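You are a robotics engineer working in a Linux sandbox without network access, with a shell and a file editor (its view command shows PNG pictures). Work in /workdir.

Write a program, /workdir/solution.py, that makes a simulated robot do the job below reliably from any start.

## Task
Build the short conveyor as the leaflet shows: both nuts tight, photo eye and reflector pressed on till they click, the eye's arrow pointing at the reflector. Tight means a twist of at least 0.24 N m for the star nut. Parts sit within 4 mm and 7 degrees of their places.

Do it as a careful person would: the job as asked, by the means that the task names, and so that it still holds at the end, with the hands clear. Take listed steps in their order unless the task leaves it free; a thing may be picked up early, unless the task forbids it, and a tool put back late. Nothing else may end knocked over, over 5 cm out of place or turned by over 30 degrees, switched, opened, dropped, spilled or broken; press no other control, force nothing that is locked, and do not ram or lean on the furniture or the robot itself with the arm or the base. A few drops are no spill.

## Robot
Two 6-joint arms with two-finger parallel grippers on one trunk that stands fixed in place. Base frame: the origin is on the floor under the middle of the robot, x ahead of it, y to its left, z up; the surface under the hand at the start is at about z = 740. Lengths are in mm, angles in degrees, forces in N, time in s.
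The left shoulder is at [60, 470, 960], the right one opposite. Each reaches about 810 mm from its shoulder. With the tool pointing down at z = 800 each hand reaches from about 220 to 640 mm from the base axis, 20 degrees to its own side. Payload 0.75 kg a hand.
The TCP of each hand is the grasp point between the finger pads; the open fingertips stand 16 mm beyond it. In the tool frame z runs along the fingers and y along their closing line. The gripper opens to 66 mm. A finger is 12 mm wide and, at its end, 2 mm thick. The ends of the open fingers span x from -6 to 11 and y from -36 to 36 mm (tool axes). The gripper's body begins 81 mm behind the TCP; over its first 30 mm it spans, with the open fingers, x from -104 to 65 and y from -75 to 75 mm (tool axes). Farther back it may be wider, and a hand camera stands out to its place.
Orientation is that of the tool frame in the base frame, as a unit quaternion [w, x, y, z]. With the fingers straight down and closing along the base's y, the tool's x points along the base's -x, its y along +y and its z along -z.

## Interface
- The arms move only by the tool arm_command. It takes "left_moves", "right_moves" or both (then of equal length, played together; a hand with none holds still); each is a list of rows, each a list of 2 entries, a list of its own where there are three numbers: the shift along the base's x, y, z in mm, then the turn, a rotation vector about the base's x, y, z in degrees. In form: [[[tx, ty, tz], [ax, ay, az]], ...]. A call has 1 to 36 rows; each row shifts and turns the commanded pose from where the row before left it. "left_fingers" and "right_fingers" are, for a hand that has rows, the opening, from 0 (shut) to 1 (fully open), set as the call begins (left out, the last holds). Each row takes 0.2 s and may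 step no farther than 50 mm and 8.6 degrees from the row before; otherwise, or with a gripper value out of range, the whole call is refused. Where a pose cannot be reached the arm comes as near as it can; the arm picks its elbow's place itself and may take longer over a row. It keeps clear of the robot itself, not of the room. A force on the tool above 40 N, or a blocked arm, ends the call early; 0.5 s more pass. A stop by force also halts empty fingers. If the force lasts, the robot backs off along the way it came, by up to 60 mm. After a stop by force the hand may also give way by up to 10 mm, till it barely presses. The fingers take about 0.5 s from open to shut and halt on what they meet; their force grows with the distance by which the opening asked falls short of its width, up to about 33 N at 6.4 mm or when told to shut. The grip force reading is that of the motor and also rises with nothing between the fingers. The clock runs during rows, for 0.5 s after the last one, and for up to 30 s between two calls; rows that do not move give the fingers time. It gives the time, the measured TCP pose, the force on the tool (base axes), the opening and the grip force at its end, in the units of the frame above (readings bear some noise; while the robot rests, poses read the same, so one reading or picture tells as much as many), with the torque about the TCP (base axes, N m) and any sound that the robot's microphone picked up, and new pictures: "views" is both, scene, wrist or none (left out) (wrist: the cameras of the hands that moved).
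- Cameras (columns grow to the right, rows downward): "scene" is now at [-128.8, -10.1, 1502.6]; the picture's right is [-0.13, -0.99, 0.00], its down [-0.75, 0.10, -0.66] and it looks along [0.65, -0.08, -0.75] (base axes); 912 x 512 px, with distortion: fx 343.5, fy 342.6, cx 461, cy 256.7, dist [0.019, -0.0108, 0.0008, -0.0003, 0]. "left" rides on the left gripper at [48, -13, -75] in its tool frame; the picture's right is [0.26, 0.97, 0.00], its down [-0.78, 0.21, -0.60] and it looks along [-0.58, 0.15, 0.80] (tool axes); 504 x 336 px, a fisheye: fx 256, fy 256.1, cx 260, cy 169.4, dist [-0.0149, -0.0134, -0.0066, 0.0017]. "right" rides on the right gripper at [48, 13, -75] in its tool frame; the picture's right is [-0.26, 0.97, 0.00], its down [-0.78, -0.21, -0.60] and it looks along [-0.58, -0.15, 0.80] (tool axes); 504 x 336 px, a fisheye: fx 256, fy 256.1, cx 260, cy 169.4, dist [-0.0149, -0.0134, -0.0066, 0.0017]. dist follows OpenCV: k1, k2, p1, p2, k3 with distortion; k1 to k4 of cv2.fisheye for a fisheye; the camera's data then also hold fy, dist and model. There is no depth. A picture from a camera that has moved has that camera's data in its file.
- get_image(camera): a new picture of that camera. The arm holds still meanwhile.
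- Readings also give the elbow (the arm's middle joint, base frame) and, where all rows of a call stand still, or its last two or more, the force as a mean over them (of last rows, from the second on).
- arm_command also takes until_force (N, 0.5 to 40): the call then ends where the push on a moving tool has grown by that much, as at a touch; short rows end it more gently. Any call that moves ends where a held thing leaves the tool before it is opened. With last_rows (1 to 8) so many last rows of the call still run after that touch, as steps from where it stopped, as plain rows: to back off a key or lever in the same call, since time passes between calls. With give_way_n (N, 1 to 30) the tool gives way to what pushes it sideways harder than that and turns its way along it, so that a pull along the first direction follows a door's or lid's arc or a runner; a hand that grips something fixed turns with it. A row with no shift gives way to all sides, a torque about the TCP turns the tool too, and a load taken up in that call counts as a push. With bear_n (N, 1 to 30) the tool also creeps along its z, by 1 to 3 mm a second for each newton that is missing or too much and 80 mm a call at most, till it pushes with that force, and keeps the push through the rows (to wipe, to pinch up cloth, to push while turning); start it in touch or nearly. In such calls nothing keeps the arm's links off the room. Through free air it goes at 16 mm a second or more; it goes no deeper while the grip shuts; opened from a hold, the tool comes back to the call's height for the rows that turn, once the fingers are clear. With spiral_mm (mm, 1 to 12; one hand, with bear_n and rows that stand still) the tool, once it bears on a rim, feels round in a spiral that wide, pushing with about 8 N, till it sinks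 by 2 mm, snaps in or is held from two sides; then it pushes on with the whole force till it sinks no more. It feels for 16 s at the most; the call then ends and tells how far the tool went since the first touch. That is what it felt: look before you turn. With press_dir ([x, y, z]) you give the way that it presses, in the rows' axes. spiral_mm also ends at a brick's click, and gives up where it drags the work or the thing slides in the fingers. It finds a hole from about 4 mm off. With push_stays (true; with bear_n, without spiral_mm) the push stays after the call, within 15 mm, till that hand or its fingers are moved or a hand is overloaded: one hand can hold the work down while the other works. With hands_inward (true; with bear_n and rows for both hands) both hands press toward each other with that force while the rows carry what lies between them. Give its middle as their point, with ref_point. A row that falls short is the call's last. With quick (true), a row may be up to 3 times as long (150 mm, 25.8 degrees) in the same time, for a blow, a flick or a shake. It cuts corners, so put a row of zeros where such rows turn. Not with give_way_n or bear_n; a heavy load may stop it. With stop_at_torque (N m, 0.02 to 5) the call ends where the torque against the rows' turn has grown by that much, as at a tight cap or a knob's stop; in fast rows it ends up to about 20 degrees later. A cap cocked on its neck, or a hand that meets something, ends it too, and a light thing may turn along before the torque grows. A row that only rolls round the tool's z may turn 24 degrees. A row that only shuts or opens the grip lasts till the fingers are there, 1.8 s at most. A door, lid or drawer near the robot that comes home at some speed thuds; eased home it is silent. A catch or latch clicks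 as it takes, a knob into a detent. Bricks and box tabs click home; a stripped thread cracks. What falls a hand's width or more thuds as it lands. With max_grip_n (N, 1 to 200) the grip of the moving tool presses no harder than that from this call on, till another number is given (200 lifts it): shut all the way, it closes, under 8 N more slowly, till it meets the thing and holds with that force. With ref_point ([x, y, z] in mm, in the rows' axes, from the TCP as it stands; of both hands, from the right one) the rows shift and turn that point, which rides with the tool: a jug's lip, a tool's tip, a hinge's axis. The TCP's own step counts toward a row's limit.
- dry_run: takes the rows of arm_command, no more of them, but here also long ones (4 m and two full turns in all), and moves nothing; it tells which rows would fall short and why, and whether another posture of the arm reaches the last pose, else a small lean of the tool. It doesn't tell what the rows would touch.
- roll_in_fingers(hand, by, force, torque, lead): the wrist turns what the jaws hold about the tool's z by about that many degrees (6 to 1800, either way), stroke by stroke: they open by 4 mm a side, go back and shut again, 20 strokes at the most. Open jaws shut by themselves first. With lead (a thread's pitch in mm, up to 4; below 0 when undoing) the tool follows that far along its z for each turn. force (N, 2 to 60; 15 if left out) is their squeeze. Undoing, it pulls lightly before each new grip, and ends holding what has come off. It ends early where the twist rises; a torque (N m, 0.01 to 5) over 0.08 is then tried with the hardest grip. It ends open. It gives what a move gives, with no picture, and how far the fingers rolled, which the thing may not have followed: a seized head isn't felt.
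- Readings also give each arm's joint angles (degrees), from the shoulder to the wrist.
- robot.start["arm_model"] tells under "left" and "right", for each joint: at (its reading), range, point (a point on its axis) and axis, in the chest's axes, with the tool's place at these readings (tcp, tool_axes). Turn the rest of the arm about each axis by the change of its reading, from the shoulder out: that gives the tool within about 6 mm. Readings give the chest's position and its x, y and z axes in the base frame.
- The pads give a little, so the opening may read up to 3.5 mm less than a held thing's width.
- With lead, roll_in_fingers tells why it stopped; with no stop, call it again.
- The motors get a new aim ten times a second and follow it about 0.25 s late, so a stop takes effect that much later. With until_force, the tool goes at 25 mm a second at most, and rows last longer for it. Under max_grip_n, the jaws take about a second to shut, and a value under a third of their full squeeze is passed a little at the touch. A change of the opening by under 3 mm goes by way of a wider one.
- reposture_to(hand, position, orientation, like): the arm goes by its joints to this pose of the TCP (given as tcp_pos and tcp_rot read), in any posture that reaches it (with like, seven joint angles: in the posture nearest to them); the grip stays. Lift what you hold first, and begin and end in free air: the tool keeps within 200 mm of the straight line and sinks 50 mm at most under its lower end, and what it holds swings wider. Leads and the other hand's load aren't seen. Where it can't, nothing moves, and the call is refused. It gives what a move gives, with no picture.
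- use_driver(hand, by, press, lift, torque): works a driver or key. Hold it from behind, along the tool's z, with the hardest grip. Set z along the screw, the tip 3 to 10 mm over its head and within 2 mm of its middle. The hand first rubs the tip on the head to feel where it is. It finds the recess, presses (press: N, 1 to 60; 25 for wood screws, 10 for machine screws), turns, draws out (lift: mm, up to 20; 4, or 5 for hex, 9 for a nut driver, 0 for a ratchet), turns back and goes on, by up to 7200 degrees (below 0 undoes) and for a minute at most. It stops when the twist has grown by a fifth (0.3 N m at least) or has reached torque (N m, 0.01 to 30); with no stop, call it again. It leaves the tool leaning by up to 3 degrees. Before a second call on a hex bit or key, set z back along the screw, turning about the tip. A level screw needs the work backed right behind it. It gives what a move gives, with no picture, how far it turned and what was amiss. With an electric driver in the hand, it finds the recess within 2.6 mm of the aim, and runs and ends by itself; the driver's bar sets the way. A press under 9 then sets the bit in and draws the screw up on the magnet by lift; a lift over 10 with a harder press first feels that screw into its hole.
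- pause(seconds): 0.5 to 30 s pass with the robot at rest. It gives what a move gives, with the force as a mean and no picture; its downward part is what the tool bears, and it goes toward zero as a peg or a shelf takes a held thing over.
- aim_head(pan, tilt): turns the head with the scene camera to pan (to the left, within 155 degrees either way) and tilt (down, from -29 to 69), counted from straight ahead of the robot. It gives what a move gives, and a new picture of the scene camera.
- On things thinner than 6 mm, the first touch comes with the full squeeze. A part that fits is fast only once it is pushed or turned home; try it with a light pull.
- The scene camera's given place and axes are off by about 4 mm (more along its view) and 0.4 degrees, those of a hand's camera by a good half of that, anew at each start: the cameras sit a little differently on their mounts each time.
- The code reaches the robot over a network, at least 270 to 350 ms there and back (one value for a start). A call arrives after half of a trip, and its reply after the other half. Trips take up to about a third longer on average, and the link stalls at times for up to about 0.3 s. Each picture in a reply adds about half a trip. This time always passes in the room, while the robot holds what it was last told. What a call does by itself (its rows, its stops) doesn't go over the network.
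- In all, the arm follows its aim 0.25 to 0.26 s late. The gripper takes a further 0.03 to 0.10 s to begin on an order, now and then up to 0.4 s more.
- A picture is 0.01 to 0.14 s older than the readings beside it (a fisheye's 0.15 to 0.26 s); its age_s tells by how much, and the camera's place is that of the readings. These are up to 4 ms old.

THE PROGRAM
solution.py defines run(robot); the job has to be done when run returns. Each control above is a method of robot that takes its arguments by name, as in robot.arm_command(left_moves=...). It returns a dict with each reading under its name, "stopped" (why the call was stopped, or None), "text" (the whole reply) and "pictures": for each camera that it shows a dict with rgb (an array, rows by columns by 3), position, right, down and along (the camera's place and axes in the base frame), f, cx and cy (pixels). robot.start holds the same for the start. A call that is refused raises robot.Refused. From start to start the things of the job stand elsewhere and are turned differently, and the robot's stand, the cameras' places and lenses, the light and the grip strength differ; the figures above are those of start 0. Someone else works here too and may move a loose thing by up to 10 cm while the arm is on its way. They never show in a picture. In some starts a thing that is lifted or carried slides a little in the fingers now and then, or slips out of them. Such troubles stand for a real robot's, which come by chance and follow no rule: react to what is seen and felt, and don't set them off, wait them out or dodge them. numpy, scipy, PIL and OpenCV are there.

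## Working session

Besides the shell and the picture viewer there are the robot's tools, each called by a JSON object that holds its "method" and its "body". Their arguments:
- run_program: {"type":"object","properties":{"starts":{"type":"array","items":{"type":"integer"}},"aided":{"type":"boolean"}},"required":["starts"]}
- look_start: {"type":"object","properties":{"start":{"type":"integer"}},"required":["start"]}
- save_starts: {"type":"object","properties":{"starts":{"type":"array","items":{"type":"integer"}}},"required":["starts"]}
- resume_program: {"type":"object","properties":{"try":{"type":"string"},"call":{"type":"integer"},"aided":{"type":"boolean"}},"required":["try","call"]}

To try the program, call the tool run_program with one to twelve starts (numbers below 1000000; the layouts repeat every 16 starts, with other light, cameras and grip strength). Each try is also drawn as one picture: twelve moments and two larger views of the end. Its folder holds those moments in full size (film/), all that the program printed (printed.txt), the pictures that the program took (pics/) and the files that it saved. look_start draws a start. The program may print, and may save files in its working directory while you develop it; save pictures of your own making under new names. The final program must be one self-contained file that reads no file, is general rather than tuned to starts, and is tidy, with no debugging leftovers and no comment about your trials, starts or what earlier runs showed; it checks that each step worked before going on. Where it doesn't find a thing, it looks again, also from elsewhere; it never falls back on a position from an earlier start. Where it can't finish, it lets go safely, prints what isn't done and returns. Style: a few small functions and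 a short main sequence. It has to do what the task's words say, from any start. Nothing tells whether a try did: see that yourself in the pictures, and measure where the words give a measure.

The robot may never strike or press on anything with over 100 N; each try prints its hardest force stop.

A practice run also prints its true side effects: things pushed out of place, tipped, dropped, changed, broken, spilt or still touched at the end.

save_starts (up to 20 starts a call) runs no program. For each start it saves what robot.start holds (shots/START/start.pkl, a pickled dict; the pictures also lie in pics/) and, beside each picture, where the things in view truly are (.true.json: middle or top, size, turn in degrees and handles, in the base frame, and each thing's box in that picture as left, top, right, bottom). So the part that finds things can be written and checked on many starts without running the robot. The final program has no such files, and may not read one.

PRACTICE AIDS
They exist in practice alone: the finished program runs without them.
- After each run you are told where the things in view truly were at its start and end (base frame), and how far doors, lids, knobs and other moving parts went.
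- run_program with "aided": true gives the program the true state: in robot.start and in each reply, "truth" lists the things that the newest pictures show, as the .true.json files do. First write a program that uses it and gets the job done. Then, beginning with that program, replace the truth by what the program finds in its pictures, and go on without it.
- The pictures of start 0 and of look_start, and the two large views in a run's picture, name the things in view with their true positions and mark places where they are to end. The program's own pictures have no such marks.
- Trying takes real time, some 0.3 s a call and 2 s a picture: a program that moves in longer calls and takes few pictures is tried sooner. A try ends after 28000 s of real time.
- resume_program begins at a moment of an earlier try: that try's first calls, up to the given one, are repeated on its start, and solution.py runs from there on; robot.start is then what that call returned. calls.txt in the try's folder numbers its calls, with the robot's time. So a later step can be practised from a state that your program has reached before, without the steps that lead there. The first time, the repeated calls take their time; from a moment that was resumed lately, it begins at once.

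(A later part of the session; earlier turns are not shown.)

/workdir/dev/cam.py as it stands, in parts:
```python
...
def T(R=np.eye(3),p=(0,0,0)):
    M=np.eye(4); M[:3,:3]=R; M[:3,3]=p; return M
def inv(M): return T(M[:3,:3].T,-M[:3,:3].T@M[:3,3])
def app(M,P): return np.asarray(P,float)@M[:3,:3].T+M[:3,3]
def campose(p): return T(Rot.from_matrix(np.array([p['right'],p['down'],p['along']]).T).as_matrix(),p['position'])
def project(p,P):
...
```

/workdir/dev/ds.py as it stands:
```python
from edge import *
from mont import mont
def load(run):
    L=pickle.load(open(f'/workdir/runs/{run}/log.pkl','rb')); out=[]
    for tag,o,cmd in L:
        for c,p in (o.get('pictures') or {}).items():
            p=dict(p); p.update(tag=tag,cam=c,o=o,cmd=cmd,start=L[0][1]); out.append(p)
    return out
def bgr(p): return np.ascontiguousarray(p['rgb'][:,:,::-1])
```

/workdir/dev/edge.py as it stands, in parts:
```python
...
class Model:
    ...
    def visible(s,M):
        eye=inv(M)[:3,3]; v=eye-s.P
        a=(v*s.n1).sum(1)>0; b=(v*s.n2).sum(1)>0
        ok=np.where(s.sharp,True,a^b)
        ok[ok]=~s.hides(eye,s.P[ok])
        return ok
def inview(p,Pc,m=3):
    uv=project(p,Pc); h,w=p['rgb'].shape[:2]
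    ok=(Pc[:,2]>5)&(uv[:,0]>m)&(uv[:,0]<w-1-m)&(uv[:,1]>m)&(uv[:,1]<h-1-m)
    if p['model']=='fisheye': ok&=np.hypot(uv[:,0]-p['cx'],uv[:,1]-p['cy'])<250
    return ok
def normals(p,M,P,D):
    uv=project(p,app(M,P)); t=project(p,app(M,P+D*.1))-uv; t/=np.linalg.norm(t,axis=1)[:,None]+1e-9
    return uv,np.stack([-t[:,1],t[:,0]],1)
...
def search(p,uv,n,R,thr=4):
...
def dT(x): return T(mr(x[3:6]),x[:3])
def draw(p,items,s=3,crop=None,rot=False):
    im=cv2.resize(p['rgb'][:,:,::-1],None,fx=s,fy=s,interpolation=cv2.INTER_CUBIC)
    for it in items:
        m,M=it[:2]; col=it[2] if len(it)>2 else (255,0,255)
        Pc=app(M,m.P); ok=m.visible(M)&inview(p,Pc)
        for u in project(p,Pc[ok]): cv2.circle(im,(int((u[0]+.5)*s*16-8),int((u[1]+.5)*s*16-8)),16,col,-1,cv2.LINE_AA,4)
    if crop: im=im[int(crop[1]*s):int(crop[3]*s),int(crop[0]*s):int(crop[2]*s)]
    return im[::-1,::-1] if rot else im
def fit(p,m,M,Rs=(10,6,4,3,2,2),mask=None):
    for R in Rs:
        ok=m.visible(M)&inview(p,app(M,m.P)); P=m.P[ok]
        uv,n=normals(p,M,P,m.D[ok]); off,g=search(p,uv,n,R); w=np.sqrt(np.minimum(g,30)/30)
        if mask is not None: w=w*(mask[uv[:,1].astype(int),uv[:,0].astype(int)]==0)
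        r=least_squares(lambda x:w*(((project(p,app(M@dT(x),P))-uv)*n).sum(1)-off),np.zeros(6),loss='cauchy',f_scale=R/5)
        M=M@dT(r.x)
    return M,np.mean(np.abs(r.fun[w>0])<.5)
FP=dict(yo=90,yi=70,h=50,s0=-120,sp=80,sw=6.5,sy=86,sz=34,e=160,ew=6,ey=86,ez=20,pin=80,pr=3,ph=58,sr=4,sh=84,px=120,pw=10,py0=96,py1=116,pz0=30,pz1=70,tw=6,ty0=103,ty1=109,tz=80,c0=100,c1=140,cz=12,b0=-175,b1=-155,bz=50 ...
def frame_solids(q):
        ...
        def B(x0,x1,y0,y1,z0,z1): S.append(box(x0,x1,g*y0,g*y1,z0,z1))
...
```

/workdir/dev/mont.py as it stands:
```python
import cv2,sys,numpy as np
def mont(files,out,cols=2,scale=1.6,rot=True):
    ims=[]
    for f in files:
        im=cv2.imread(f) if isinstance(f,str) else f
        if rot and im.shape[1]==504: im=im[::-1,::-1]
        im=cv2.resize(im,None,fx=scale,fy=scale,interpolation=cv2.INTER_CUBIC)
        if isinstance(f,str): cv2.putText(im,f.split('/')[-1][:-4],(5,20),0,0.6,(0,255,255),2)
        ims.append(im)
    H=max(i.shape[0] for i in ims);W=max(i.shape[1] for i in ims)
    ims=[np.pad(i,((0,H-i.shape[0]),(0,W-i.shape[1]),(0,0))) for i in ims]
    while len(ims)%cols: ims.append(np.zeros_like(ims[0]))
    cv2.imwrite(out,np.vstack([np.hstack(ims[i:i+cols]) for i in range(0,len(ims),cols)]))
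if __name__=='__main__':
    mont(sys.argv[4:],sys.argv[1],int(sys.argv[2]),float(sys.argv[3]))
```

View /tmp/a.png

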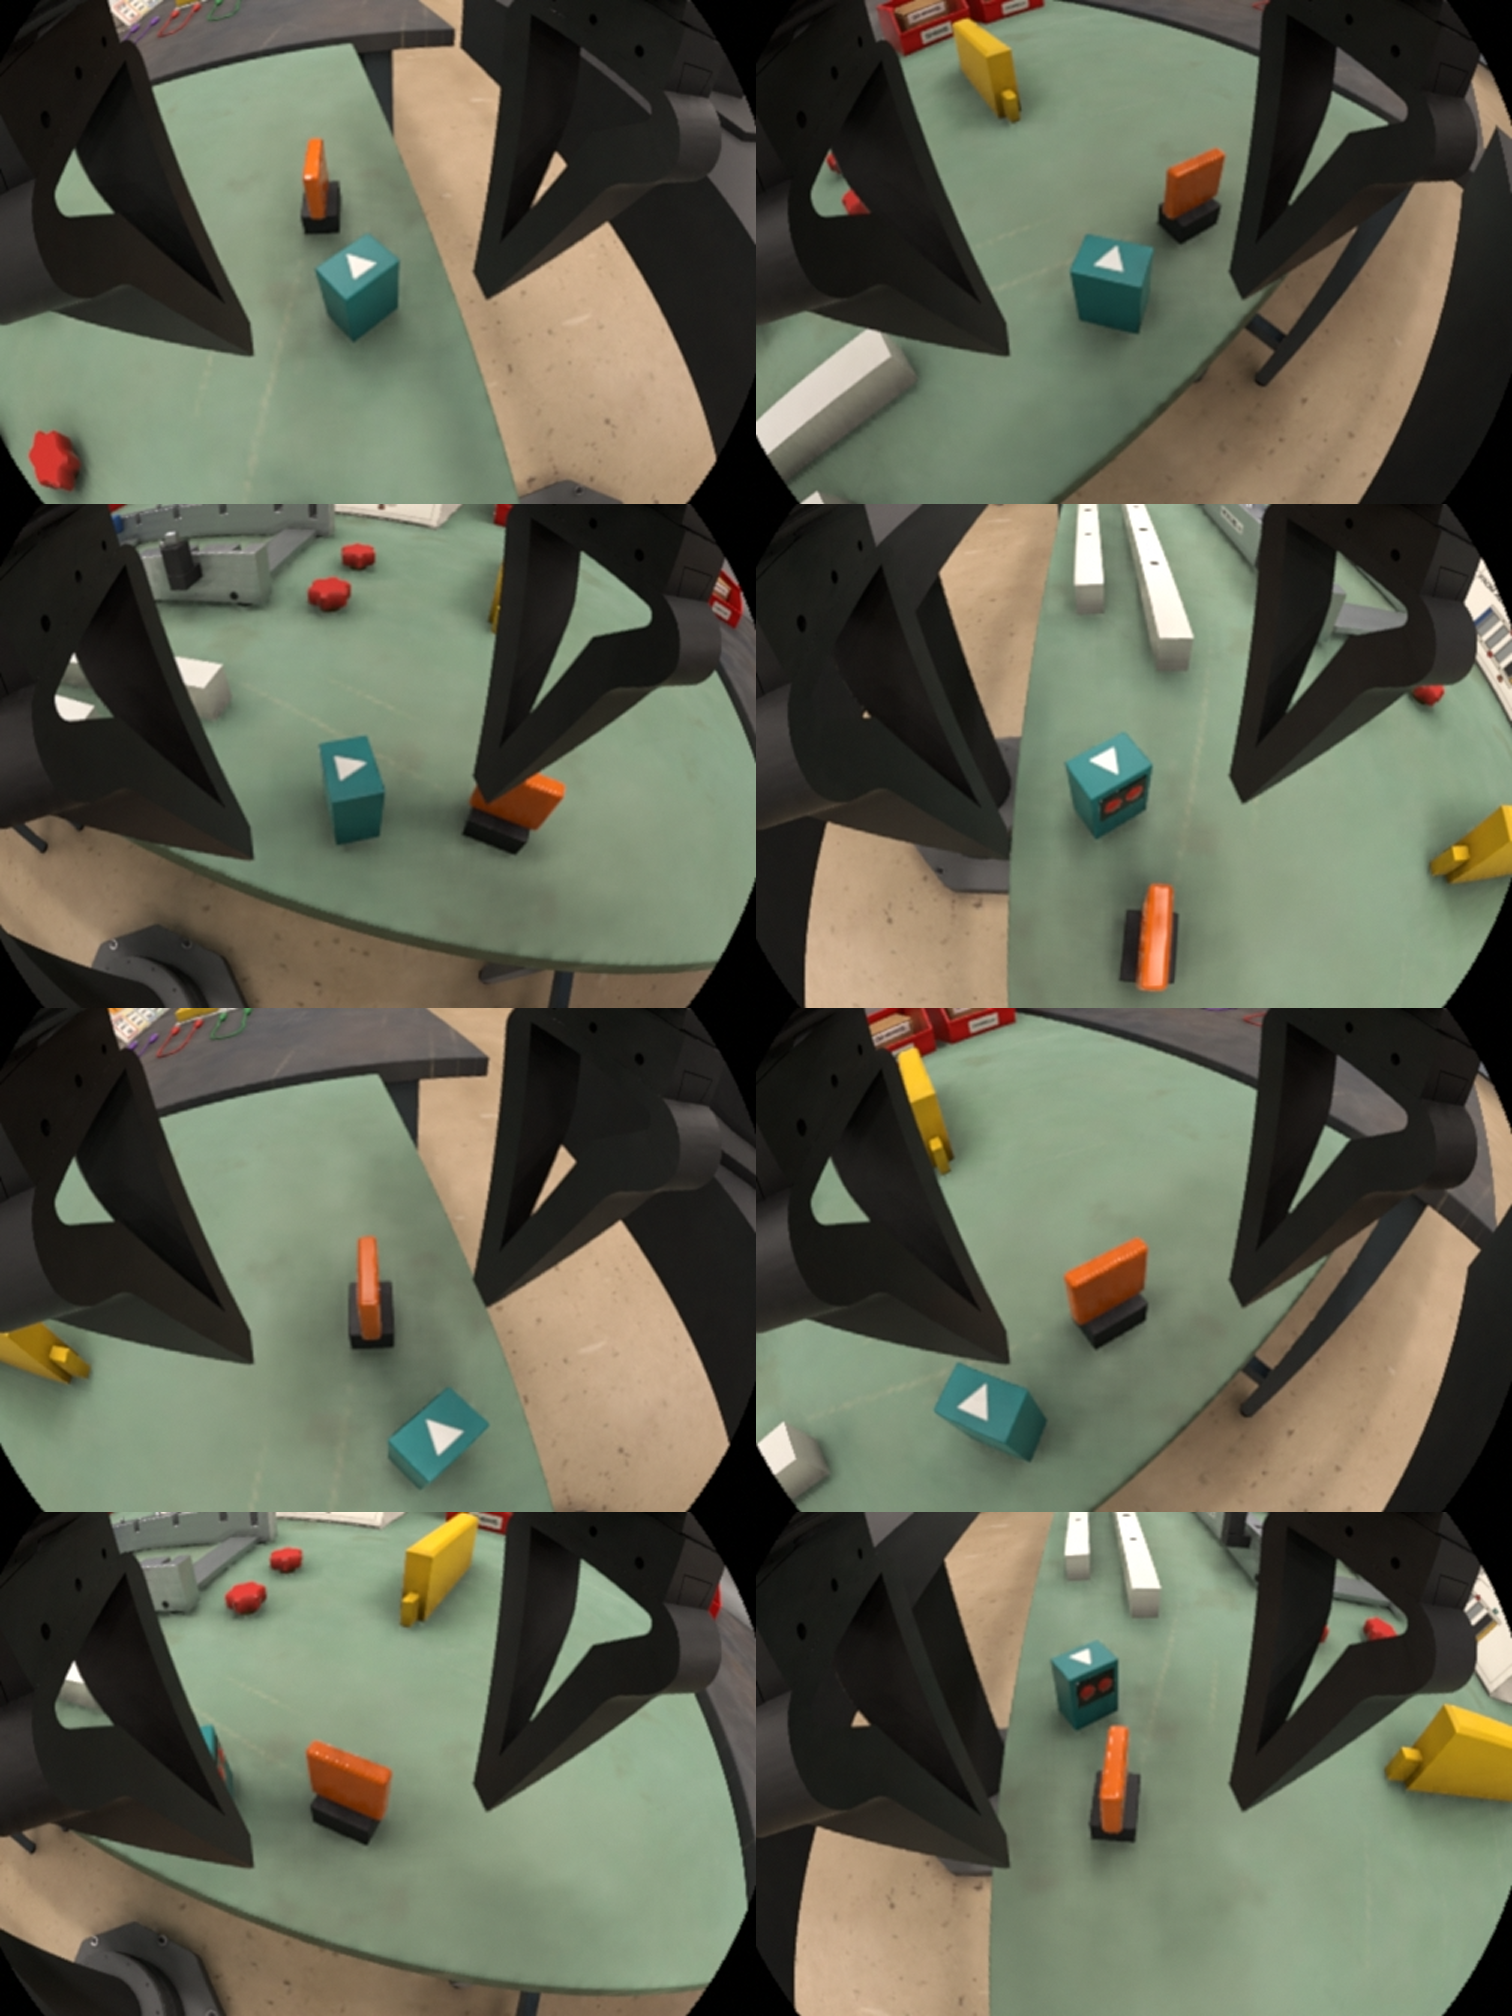

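View /tmp/b.png

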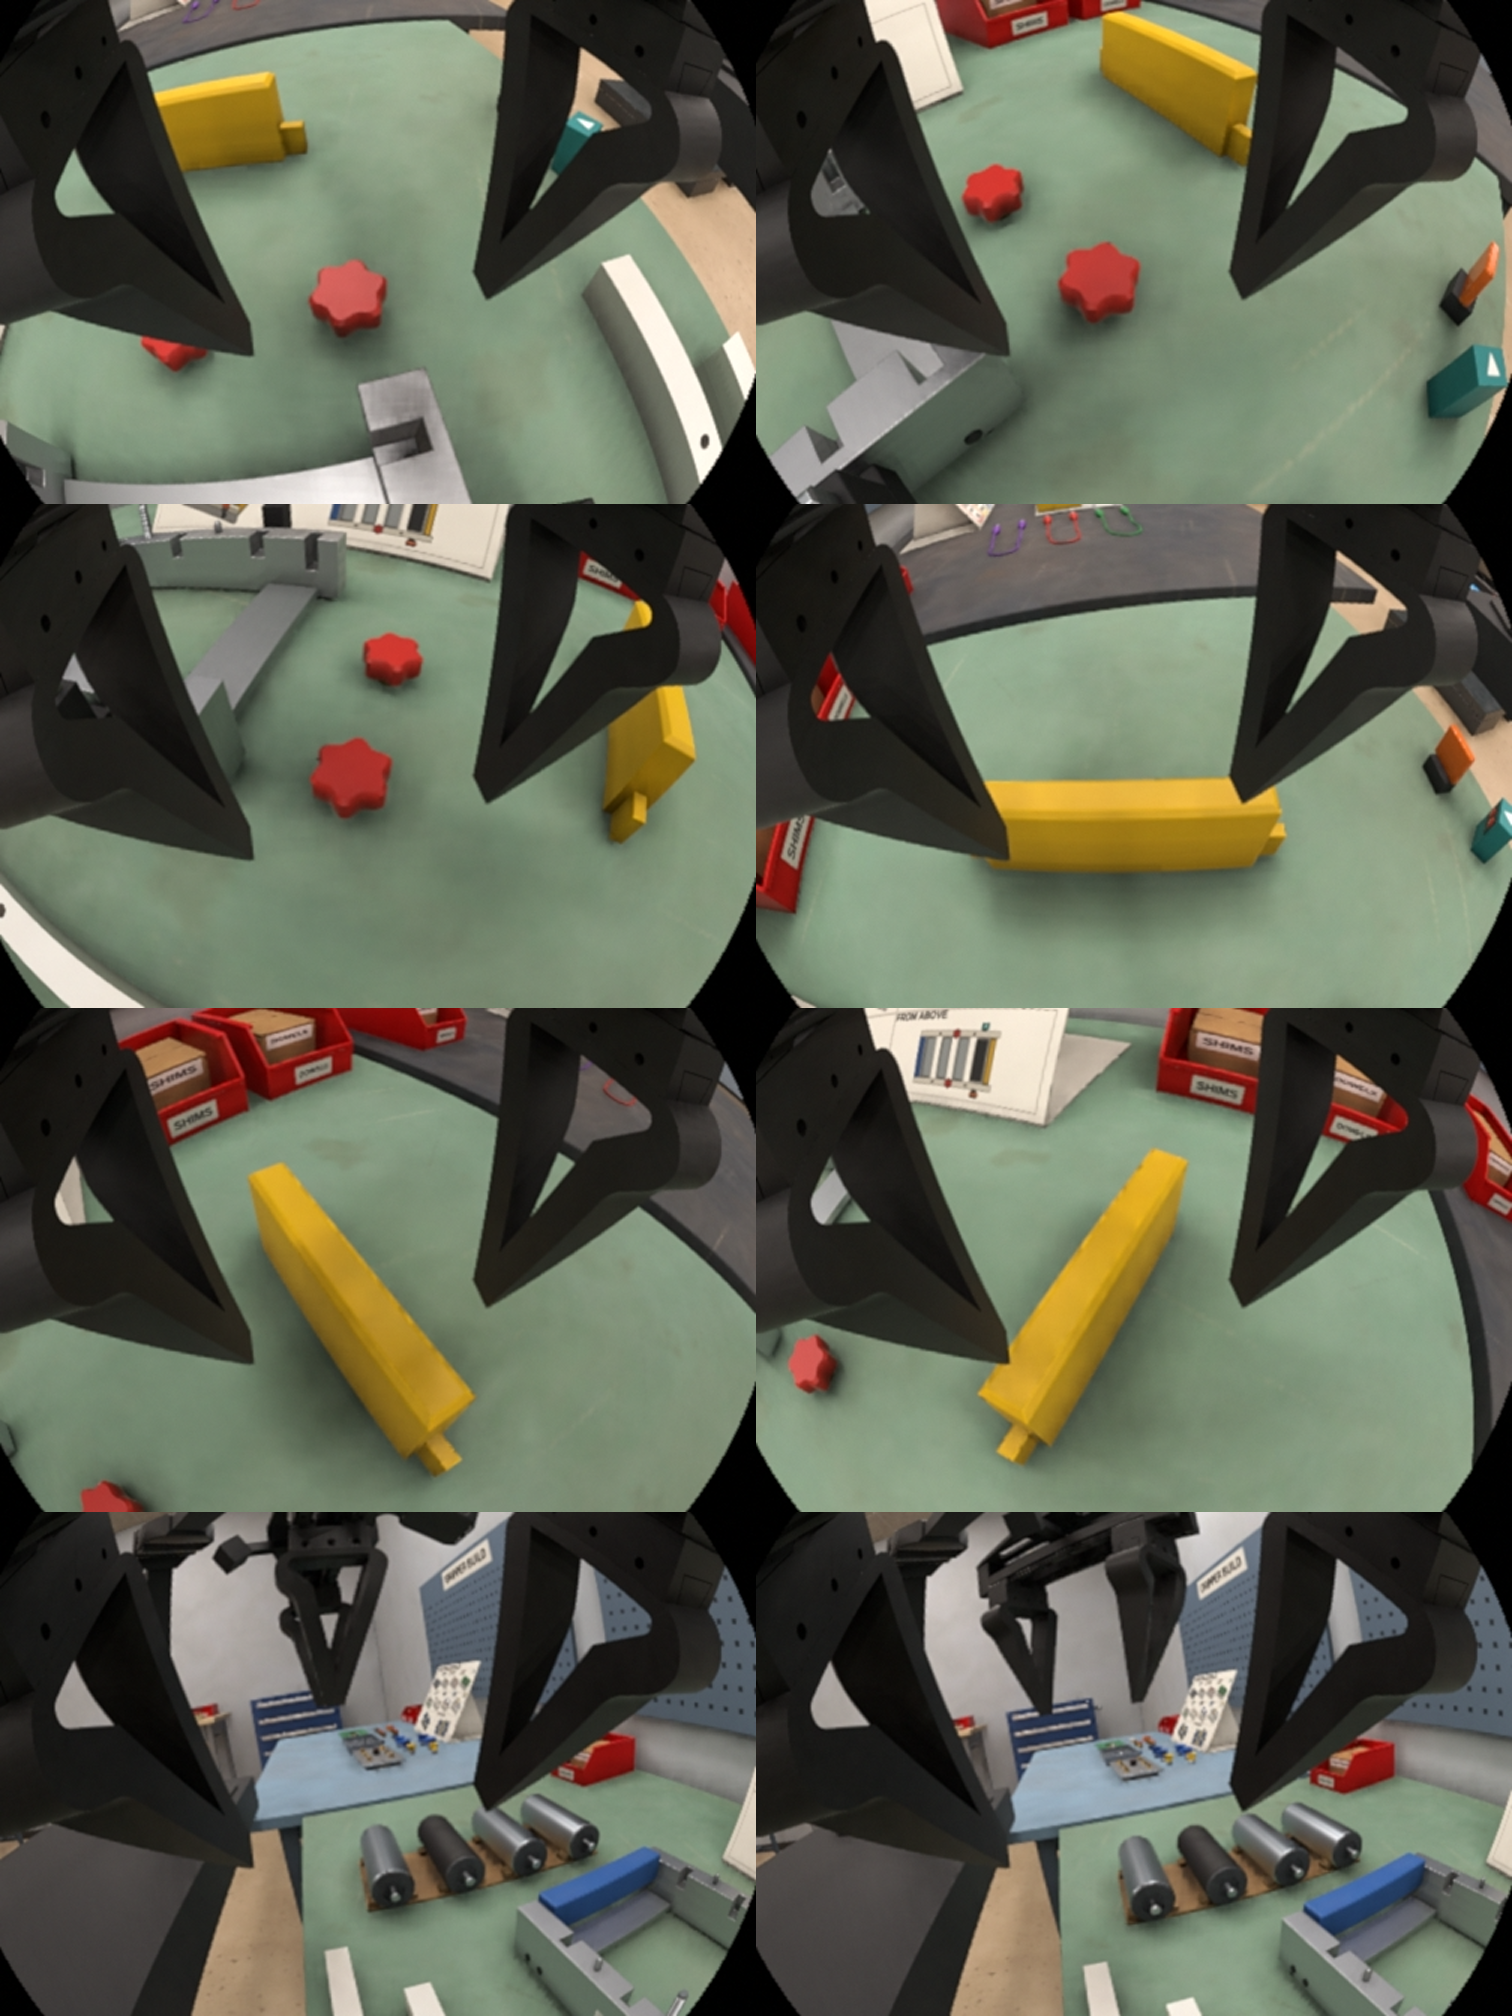

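View /tmp/c.png

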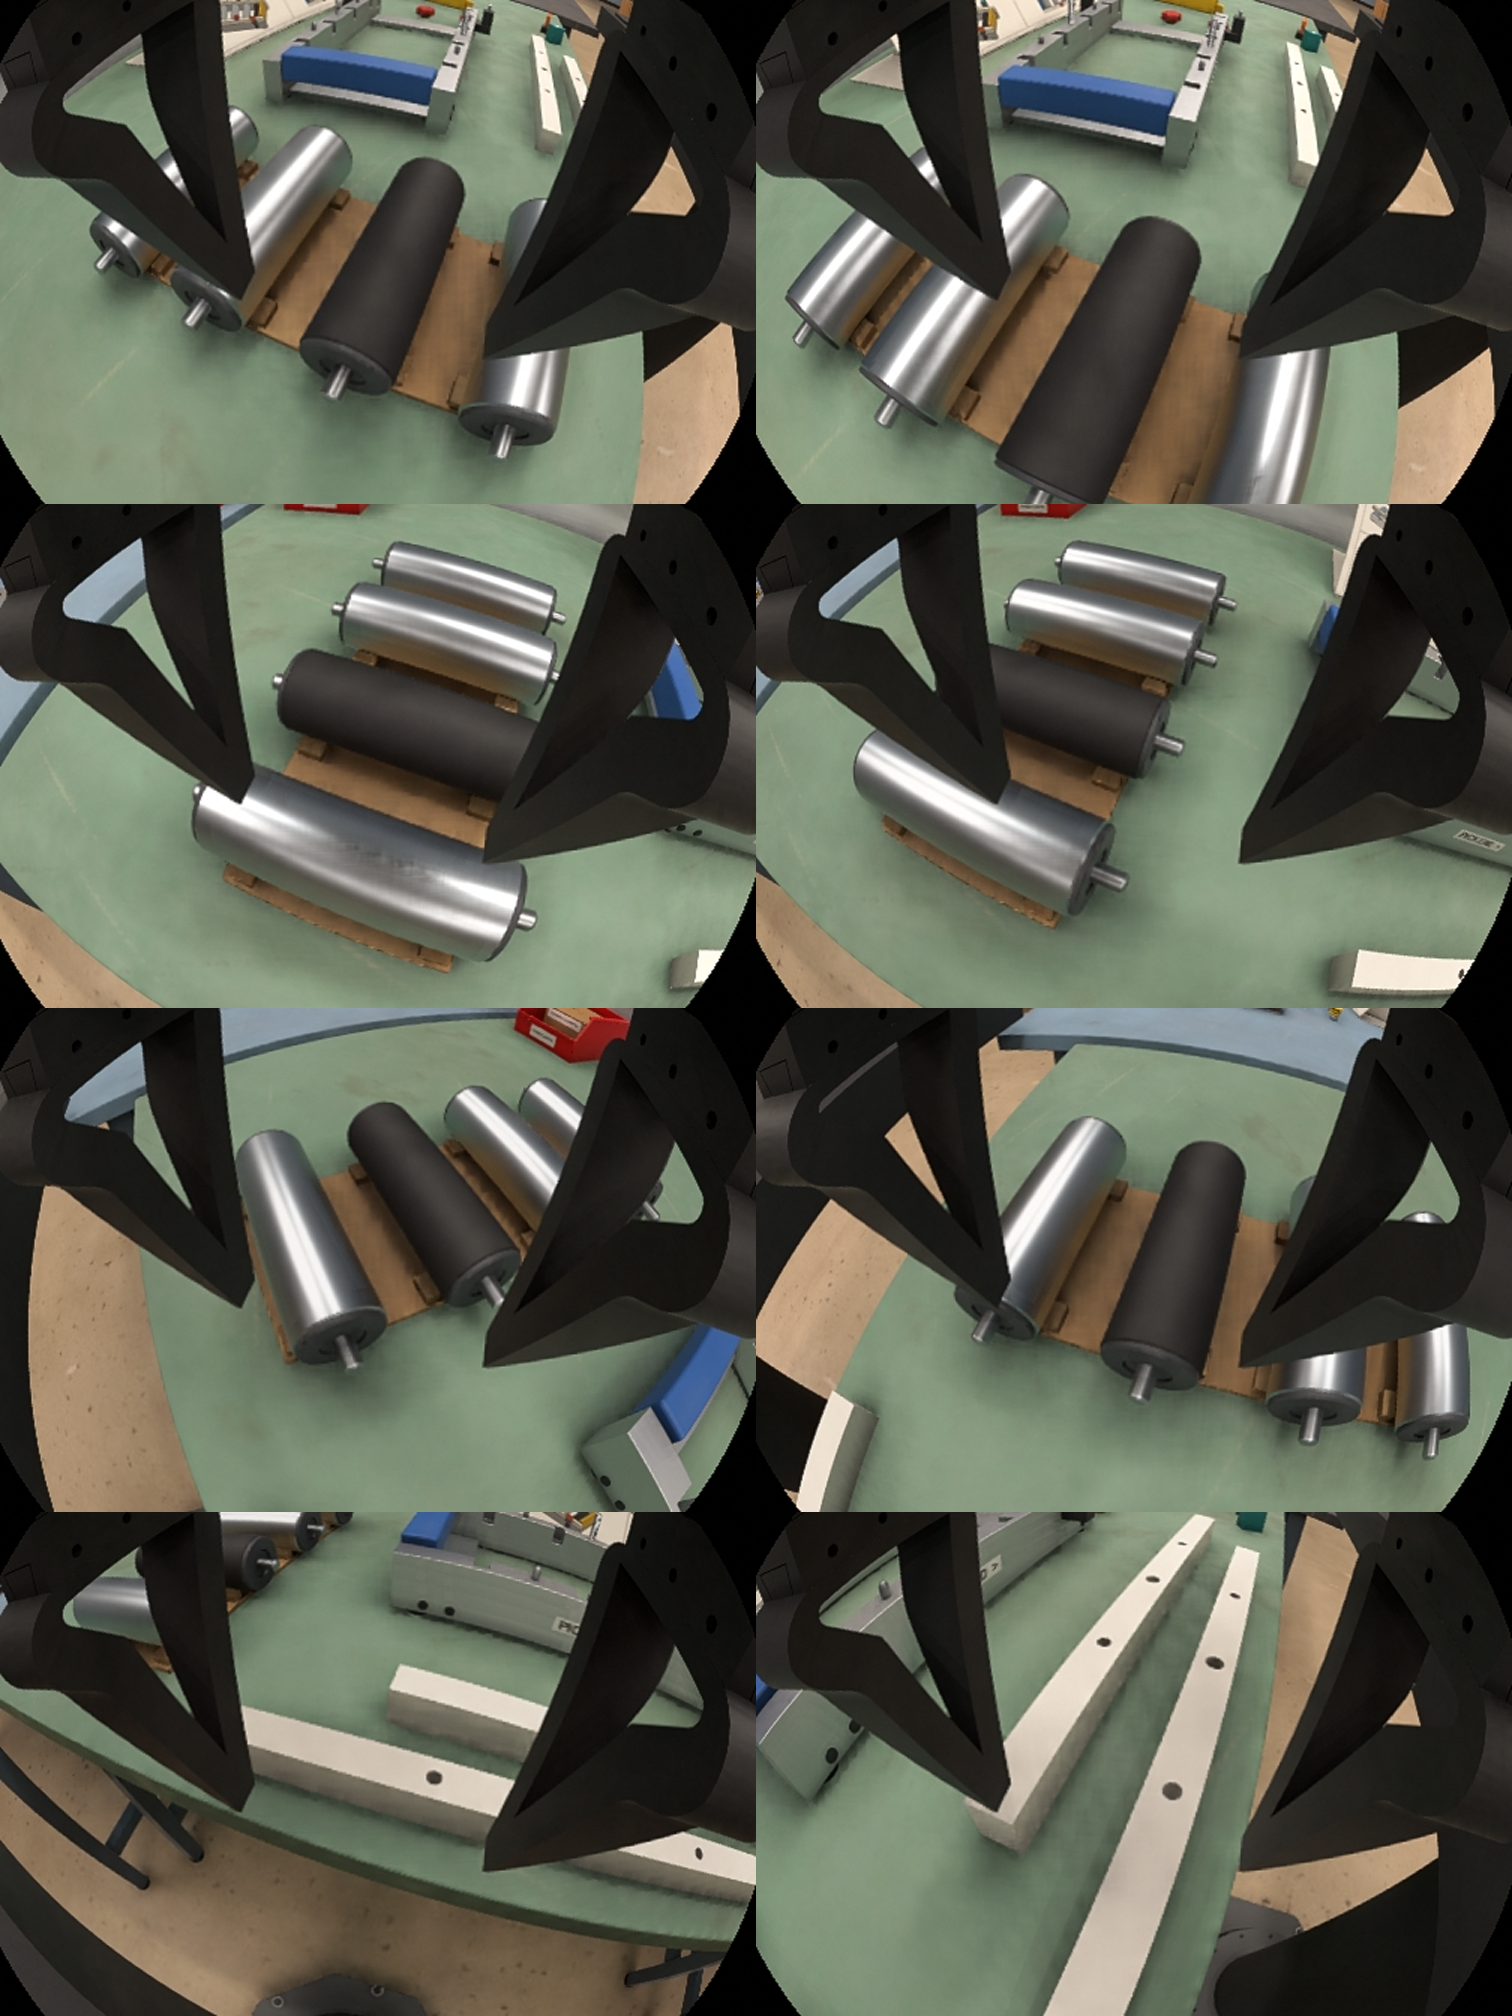

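```bash
cd /workdir/dev; cat >> ds.py <<'EOF'
from scipy.sparse import lil_matrix
def fmask(P,cam):
    G=[p['rgb'].max(2) for p in P if p['cam']==cam and p['o'][cam+'_gripper_width']>64]
    return cv2.dilate((np.percentile(G,75,axis=0)<70).astype(np.uint8),np.ones((9,9)))
def coarse(p,m,M,mask,rng=36):
    ok=m.visible(M)&inview(p,app(M,m.P)); P=m.P[ok][::2]; uv,n=normals(p,M,P,m.D[ok][::2])
    f=cv2.GaussianBlur(p['rgb'].astype(np.float32),(0,0),1.5)
    gx,gy=cv2.Sobel(f,-1,1,0)/8,cv2.Sobel(f,-1,0,1)/8
    a,b,c=(gx*gx).sum(2),(gx*gy).sum(2),(gy*gy).sum(2); nn=(a+c+30); A=(a-c)/nn*(mask==0); B=2*b/nn*(mask==0)
    c2,s2=n[:,0]**2-n[:,1]**2,2*n[:,0]*n[:,1]; Pc=app(M,P); best=(-1e9,)
    for g in np.arange(-3,3.1,1.5):
      for u in np.arange(-7,7.1,.5):
        for v in np.arange(-7,7.1,.5):
            R=mr([u,v,g]); q=project(p,Pc@R.T).round().astype(int); x=q[:,0].clip(0,A.shape[1]-1); y=q[:,1].clip(0,A.shape[0]-1)
            sc=(A[y,x]*c2+B[y,x]*s2).sum()
            if sc>best[0]: best=(sc,R)
    return T(best[1])@M
def refine(solids,q,free,views,R=2,iters=4,step=2.,pw=None,verbose=True):
    """views: list of dict(p,M,mask); solves shape parameters and poses together"""
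    for it in range(iters):
        m=Model(solids(q),step); dP=[(Model(solids({**q,k:q[k]+.01}),topo=m).P-m.P)/.01 for k in free]
        H=np.zeros((len(free)+6*len(views),)*2); b=np.zeros(len(H)); allr=[]
        for i,v in enumerate(views):
            p,M=v['p'],v['M']; ok=m.visible(M)&inview(p,app(M,m.P))
            uv=project(p,app(M,m.P)).astype(int); ok[ok]=v['mask'][uv[ok,1],uv[ok,0]]==0
            P=m.P[ok]; uv,n=normals(p,M,P,m.D[ok]); off,g=search(p,uv,n,R); w=np.minimum(g,30)/30/(1+(off/(R/4))**2)
            f=lambda Q:((project(p,Q)-uv)*n).sum(1)/.01
            J=np.array([f(app(M,P+.01*d[ok])) for d in dP]+[f(app(M@dT(np.eye(6)[k]*.01),P)) for k in range(6)]).T
            ix=np.r_[np.arange(len(free)),len(free)+6*i+np.arange(6)]
            H[np.ix_(ix,ix)]+=J.T@(J*w[:,None]); b[ix]+=J.T@(w*off); allr.append(np.abs(off[g>0]))
            if pw is not None:
                e=inv(M)@v['M0']; e=np.r_[e[:3,3],rv(e[:3,:3])]; jx=ix[-6:]; H[jx,jx]+=pw; b[jx]+=pw*e
        H+=np.eye(len(H))*.05; x=np.linalg.solve(H,b)
        for k,dx in zip(free,x): q[k]=q[k]+dx
        for i,v in enumerate(views): v['M']=v['M']@dT(x[len(free)+6*i:][:6])
    if verbose:
        sd=np.sqrt(np.diag(np.linalg.inv(H)))*.4
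        print('med',round(np.median(np.concatenate(allr)),3),' '.join(f'{k}={q[k]:.2f}({s:.2f})' for k,s in zip(free,sd)))
    return q
EOF
cat > t2.py <<'EOF'
from ds import *
from edge import FP
q=dict(FP); q.update(s0=-114,sp=76,px=114,c0=115,c1=155,pin=76,b0=-173,b1=-147,bz0=32,d0=-170,d1=-130)
import edge
views=[]
m=Model(frame_solids(q))
for run,W in (('006_start0',T(rz(-88),(544,-78,740))),('006_start1',T(rz(-88),(512,47,740)))):
    P=load(run); mk={c:fmask(P,c) for c in ('left','right')}
    for i,p in enumerate(P):
        if p['tag']!='frame': continue
        M0=inv(campose(p))@W; M=coarse(p,m,M0,mk[p['cam']]); M,sc=fit(p,m,M,(8,6,4,3,2,2),mk[p['cam']])
        E=campose(p)@M@inv(W)
        print(run,i,p['cam'],round(sc,2),rv(E[:3,:3]),(W@inv(M))[:3,3]-p['position'])
        views.append(dict(p=p,M=M,M0=M0,mask=mk[p['cam']],sc=sc,W=W,run=run))
pickle.dump((q,views),open('/tmp/v.pkl','wb'))
mont([draw(v['p'],[(m,v['M'])],1,rot=True) for v in views[:19]],'/tmp/a.png',4,1,rot=False)
EOF
time python3 t2.py
```

```text
006_start0 4 right 0.64 [2.42 1.69 0.25] [-3.81 -1.91 12.32]
006_start0 5 right 0.65 [ 0.61  3.18 -4.69] [ -0.51 -10.23  -2.39]
006_start0 6 right 0.69 [-0.81  1.7  -3.48] [-4.25  3.57  6.47]
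006_start0 7 right 0.68 [ 1.4   1.61 -2.92] [-9.24  7.27 -5.2 ]
006_start0 8 right 0.72 [ 1.82  5.1  -0.92] [-11.07   6.16  -4.16]
006_start0 9 right 0.69 [ 1.74  3.14 -0.23] [ 0.07  4.67 -0.42]
006_start0 10 right 0.68 [-0.49  3.07 -1.9 ] [11.23 -1.86  0.06]
006_start0 11 right 0.63 [ 2.78  2.85 -0.77] [ 0.8  -1.48 -0.59]
006_start0 12 right 0.54 [ 1.84  3.16 -3.  ] [-7.97  8.82 -3.59]
006_start0 13 right 0.68 [ 0.6   1.83 -1.84] [ 9.89 11.98  5.7 ]
006_start0 14 right 0.62 [-0.01  0.38 -0.88] [12.19 -0.98 11.05]
006_start0 41 left 0.63 [ 3.03 -3.5  -3.71] [3.7  5.43 7.67]
006_start0 42 left 0.67 [ 3.82  0.14 -1.01] [  2.12   9.57 -13.97]
006_start0 43 left 0.74 [ 2.72 -3.11 -3.96] [ 3.3  -2.25  7.27]
006_start0 44 left 0.53 [ 1.38 -2.15 -3.63] [-1.99  3.6  11.35]
006_start0 45 left 0.62 [ 3.98 -1.23 -5.02] [-6.45  1.1  -9.07]
006_start0 46 left 0.67 [ 3.7  -1.06 -4.3 ] [ 8.85  4.42 -1.59]
006_start0 47 left 0.72 [ 1.65 -3.95 -2.6 ] [10.01  6.42  6.24]
006_start0 48 left 0.79 [ 2.95 -3.91 -4.15] [8.16 0.35 2.89]
006_start1 4 right 0.63 [ 0.39  0.96 -0.3 ] [ 8.44 -6.55  6.69]
006_start1 5 right 0.67 [ 1.34  1.03 -2.2 ] [ 6.36 -1.68  7.01]
006_start1 6 right 0.7 [ 0.21  1.4  -1.38] [-1.78 11.66  6.79]
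006_start1 7 right 0.67 [ 1.98  1.77 -1.13] [-13.56   6.88  -0.65]
006_start1 8 right 0.72 [ 0.58  1.44 -1.16] [-0.09  7.72  2.14]
006_start1 9 right 0.63 [0.54 4.22 0.35] [-3.44  9.33 -5.62]
006_start1 10 right 0.75 [-1.82  3.14 -0.93] [ 9.6  -2.09  0.92]
006_start1 11 right 0.69 [ 3.3  -1.82 -0.28] [ 7.6   4.72 10.08]
006_start1 12 right 0.59 [ 0.95  3.15 -2.67] [-7.83  1.22 -7.53]
006_start1 13 right 0.75 [-0.96  0.77 -1.03] [ 5.94 -2.9   4.95]
006_start1 14 right 0.58 [-4.63  3.86  0.77] [ -0.32 -17.2  -11.21]
006_start1 41 left 0.48 [ 0.42  0.29 -4.97] [-8.04  4.31 12.49]
006_start1 42 left 0.68 [ 4.15  2.04 -1.02] [ -1.04  11.26 -14.51]
006_start1 43 left 0.55 [ 1.29 -1.63 -4.98] [-3.2  -5.18 13.99]
006_start1 44 left 0.52 [ 0.92  1.03 -5.22] [-7.84 -1.33  8.26]
006_start1 45 left 0.62 [ 3.39  0.77 -5.55] [ -8.63   0.98 -10.83]
006_start1 46 left 0.57 [ 0.22  1.69 -4.33] [5.65 2.62 3.49]
006_start1 47 left 0.78 [ 2.04 -1.92 -3.77] [5.87 6.67 5.44]
006_start1 48 left 0.74 [ 2.95 -2.13 -3.62] [ 7.07 -0.38  7.33]
real	0m55.487s
user	1m7.596s
sys	0m0.671s
```

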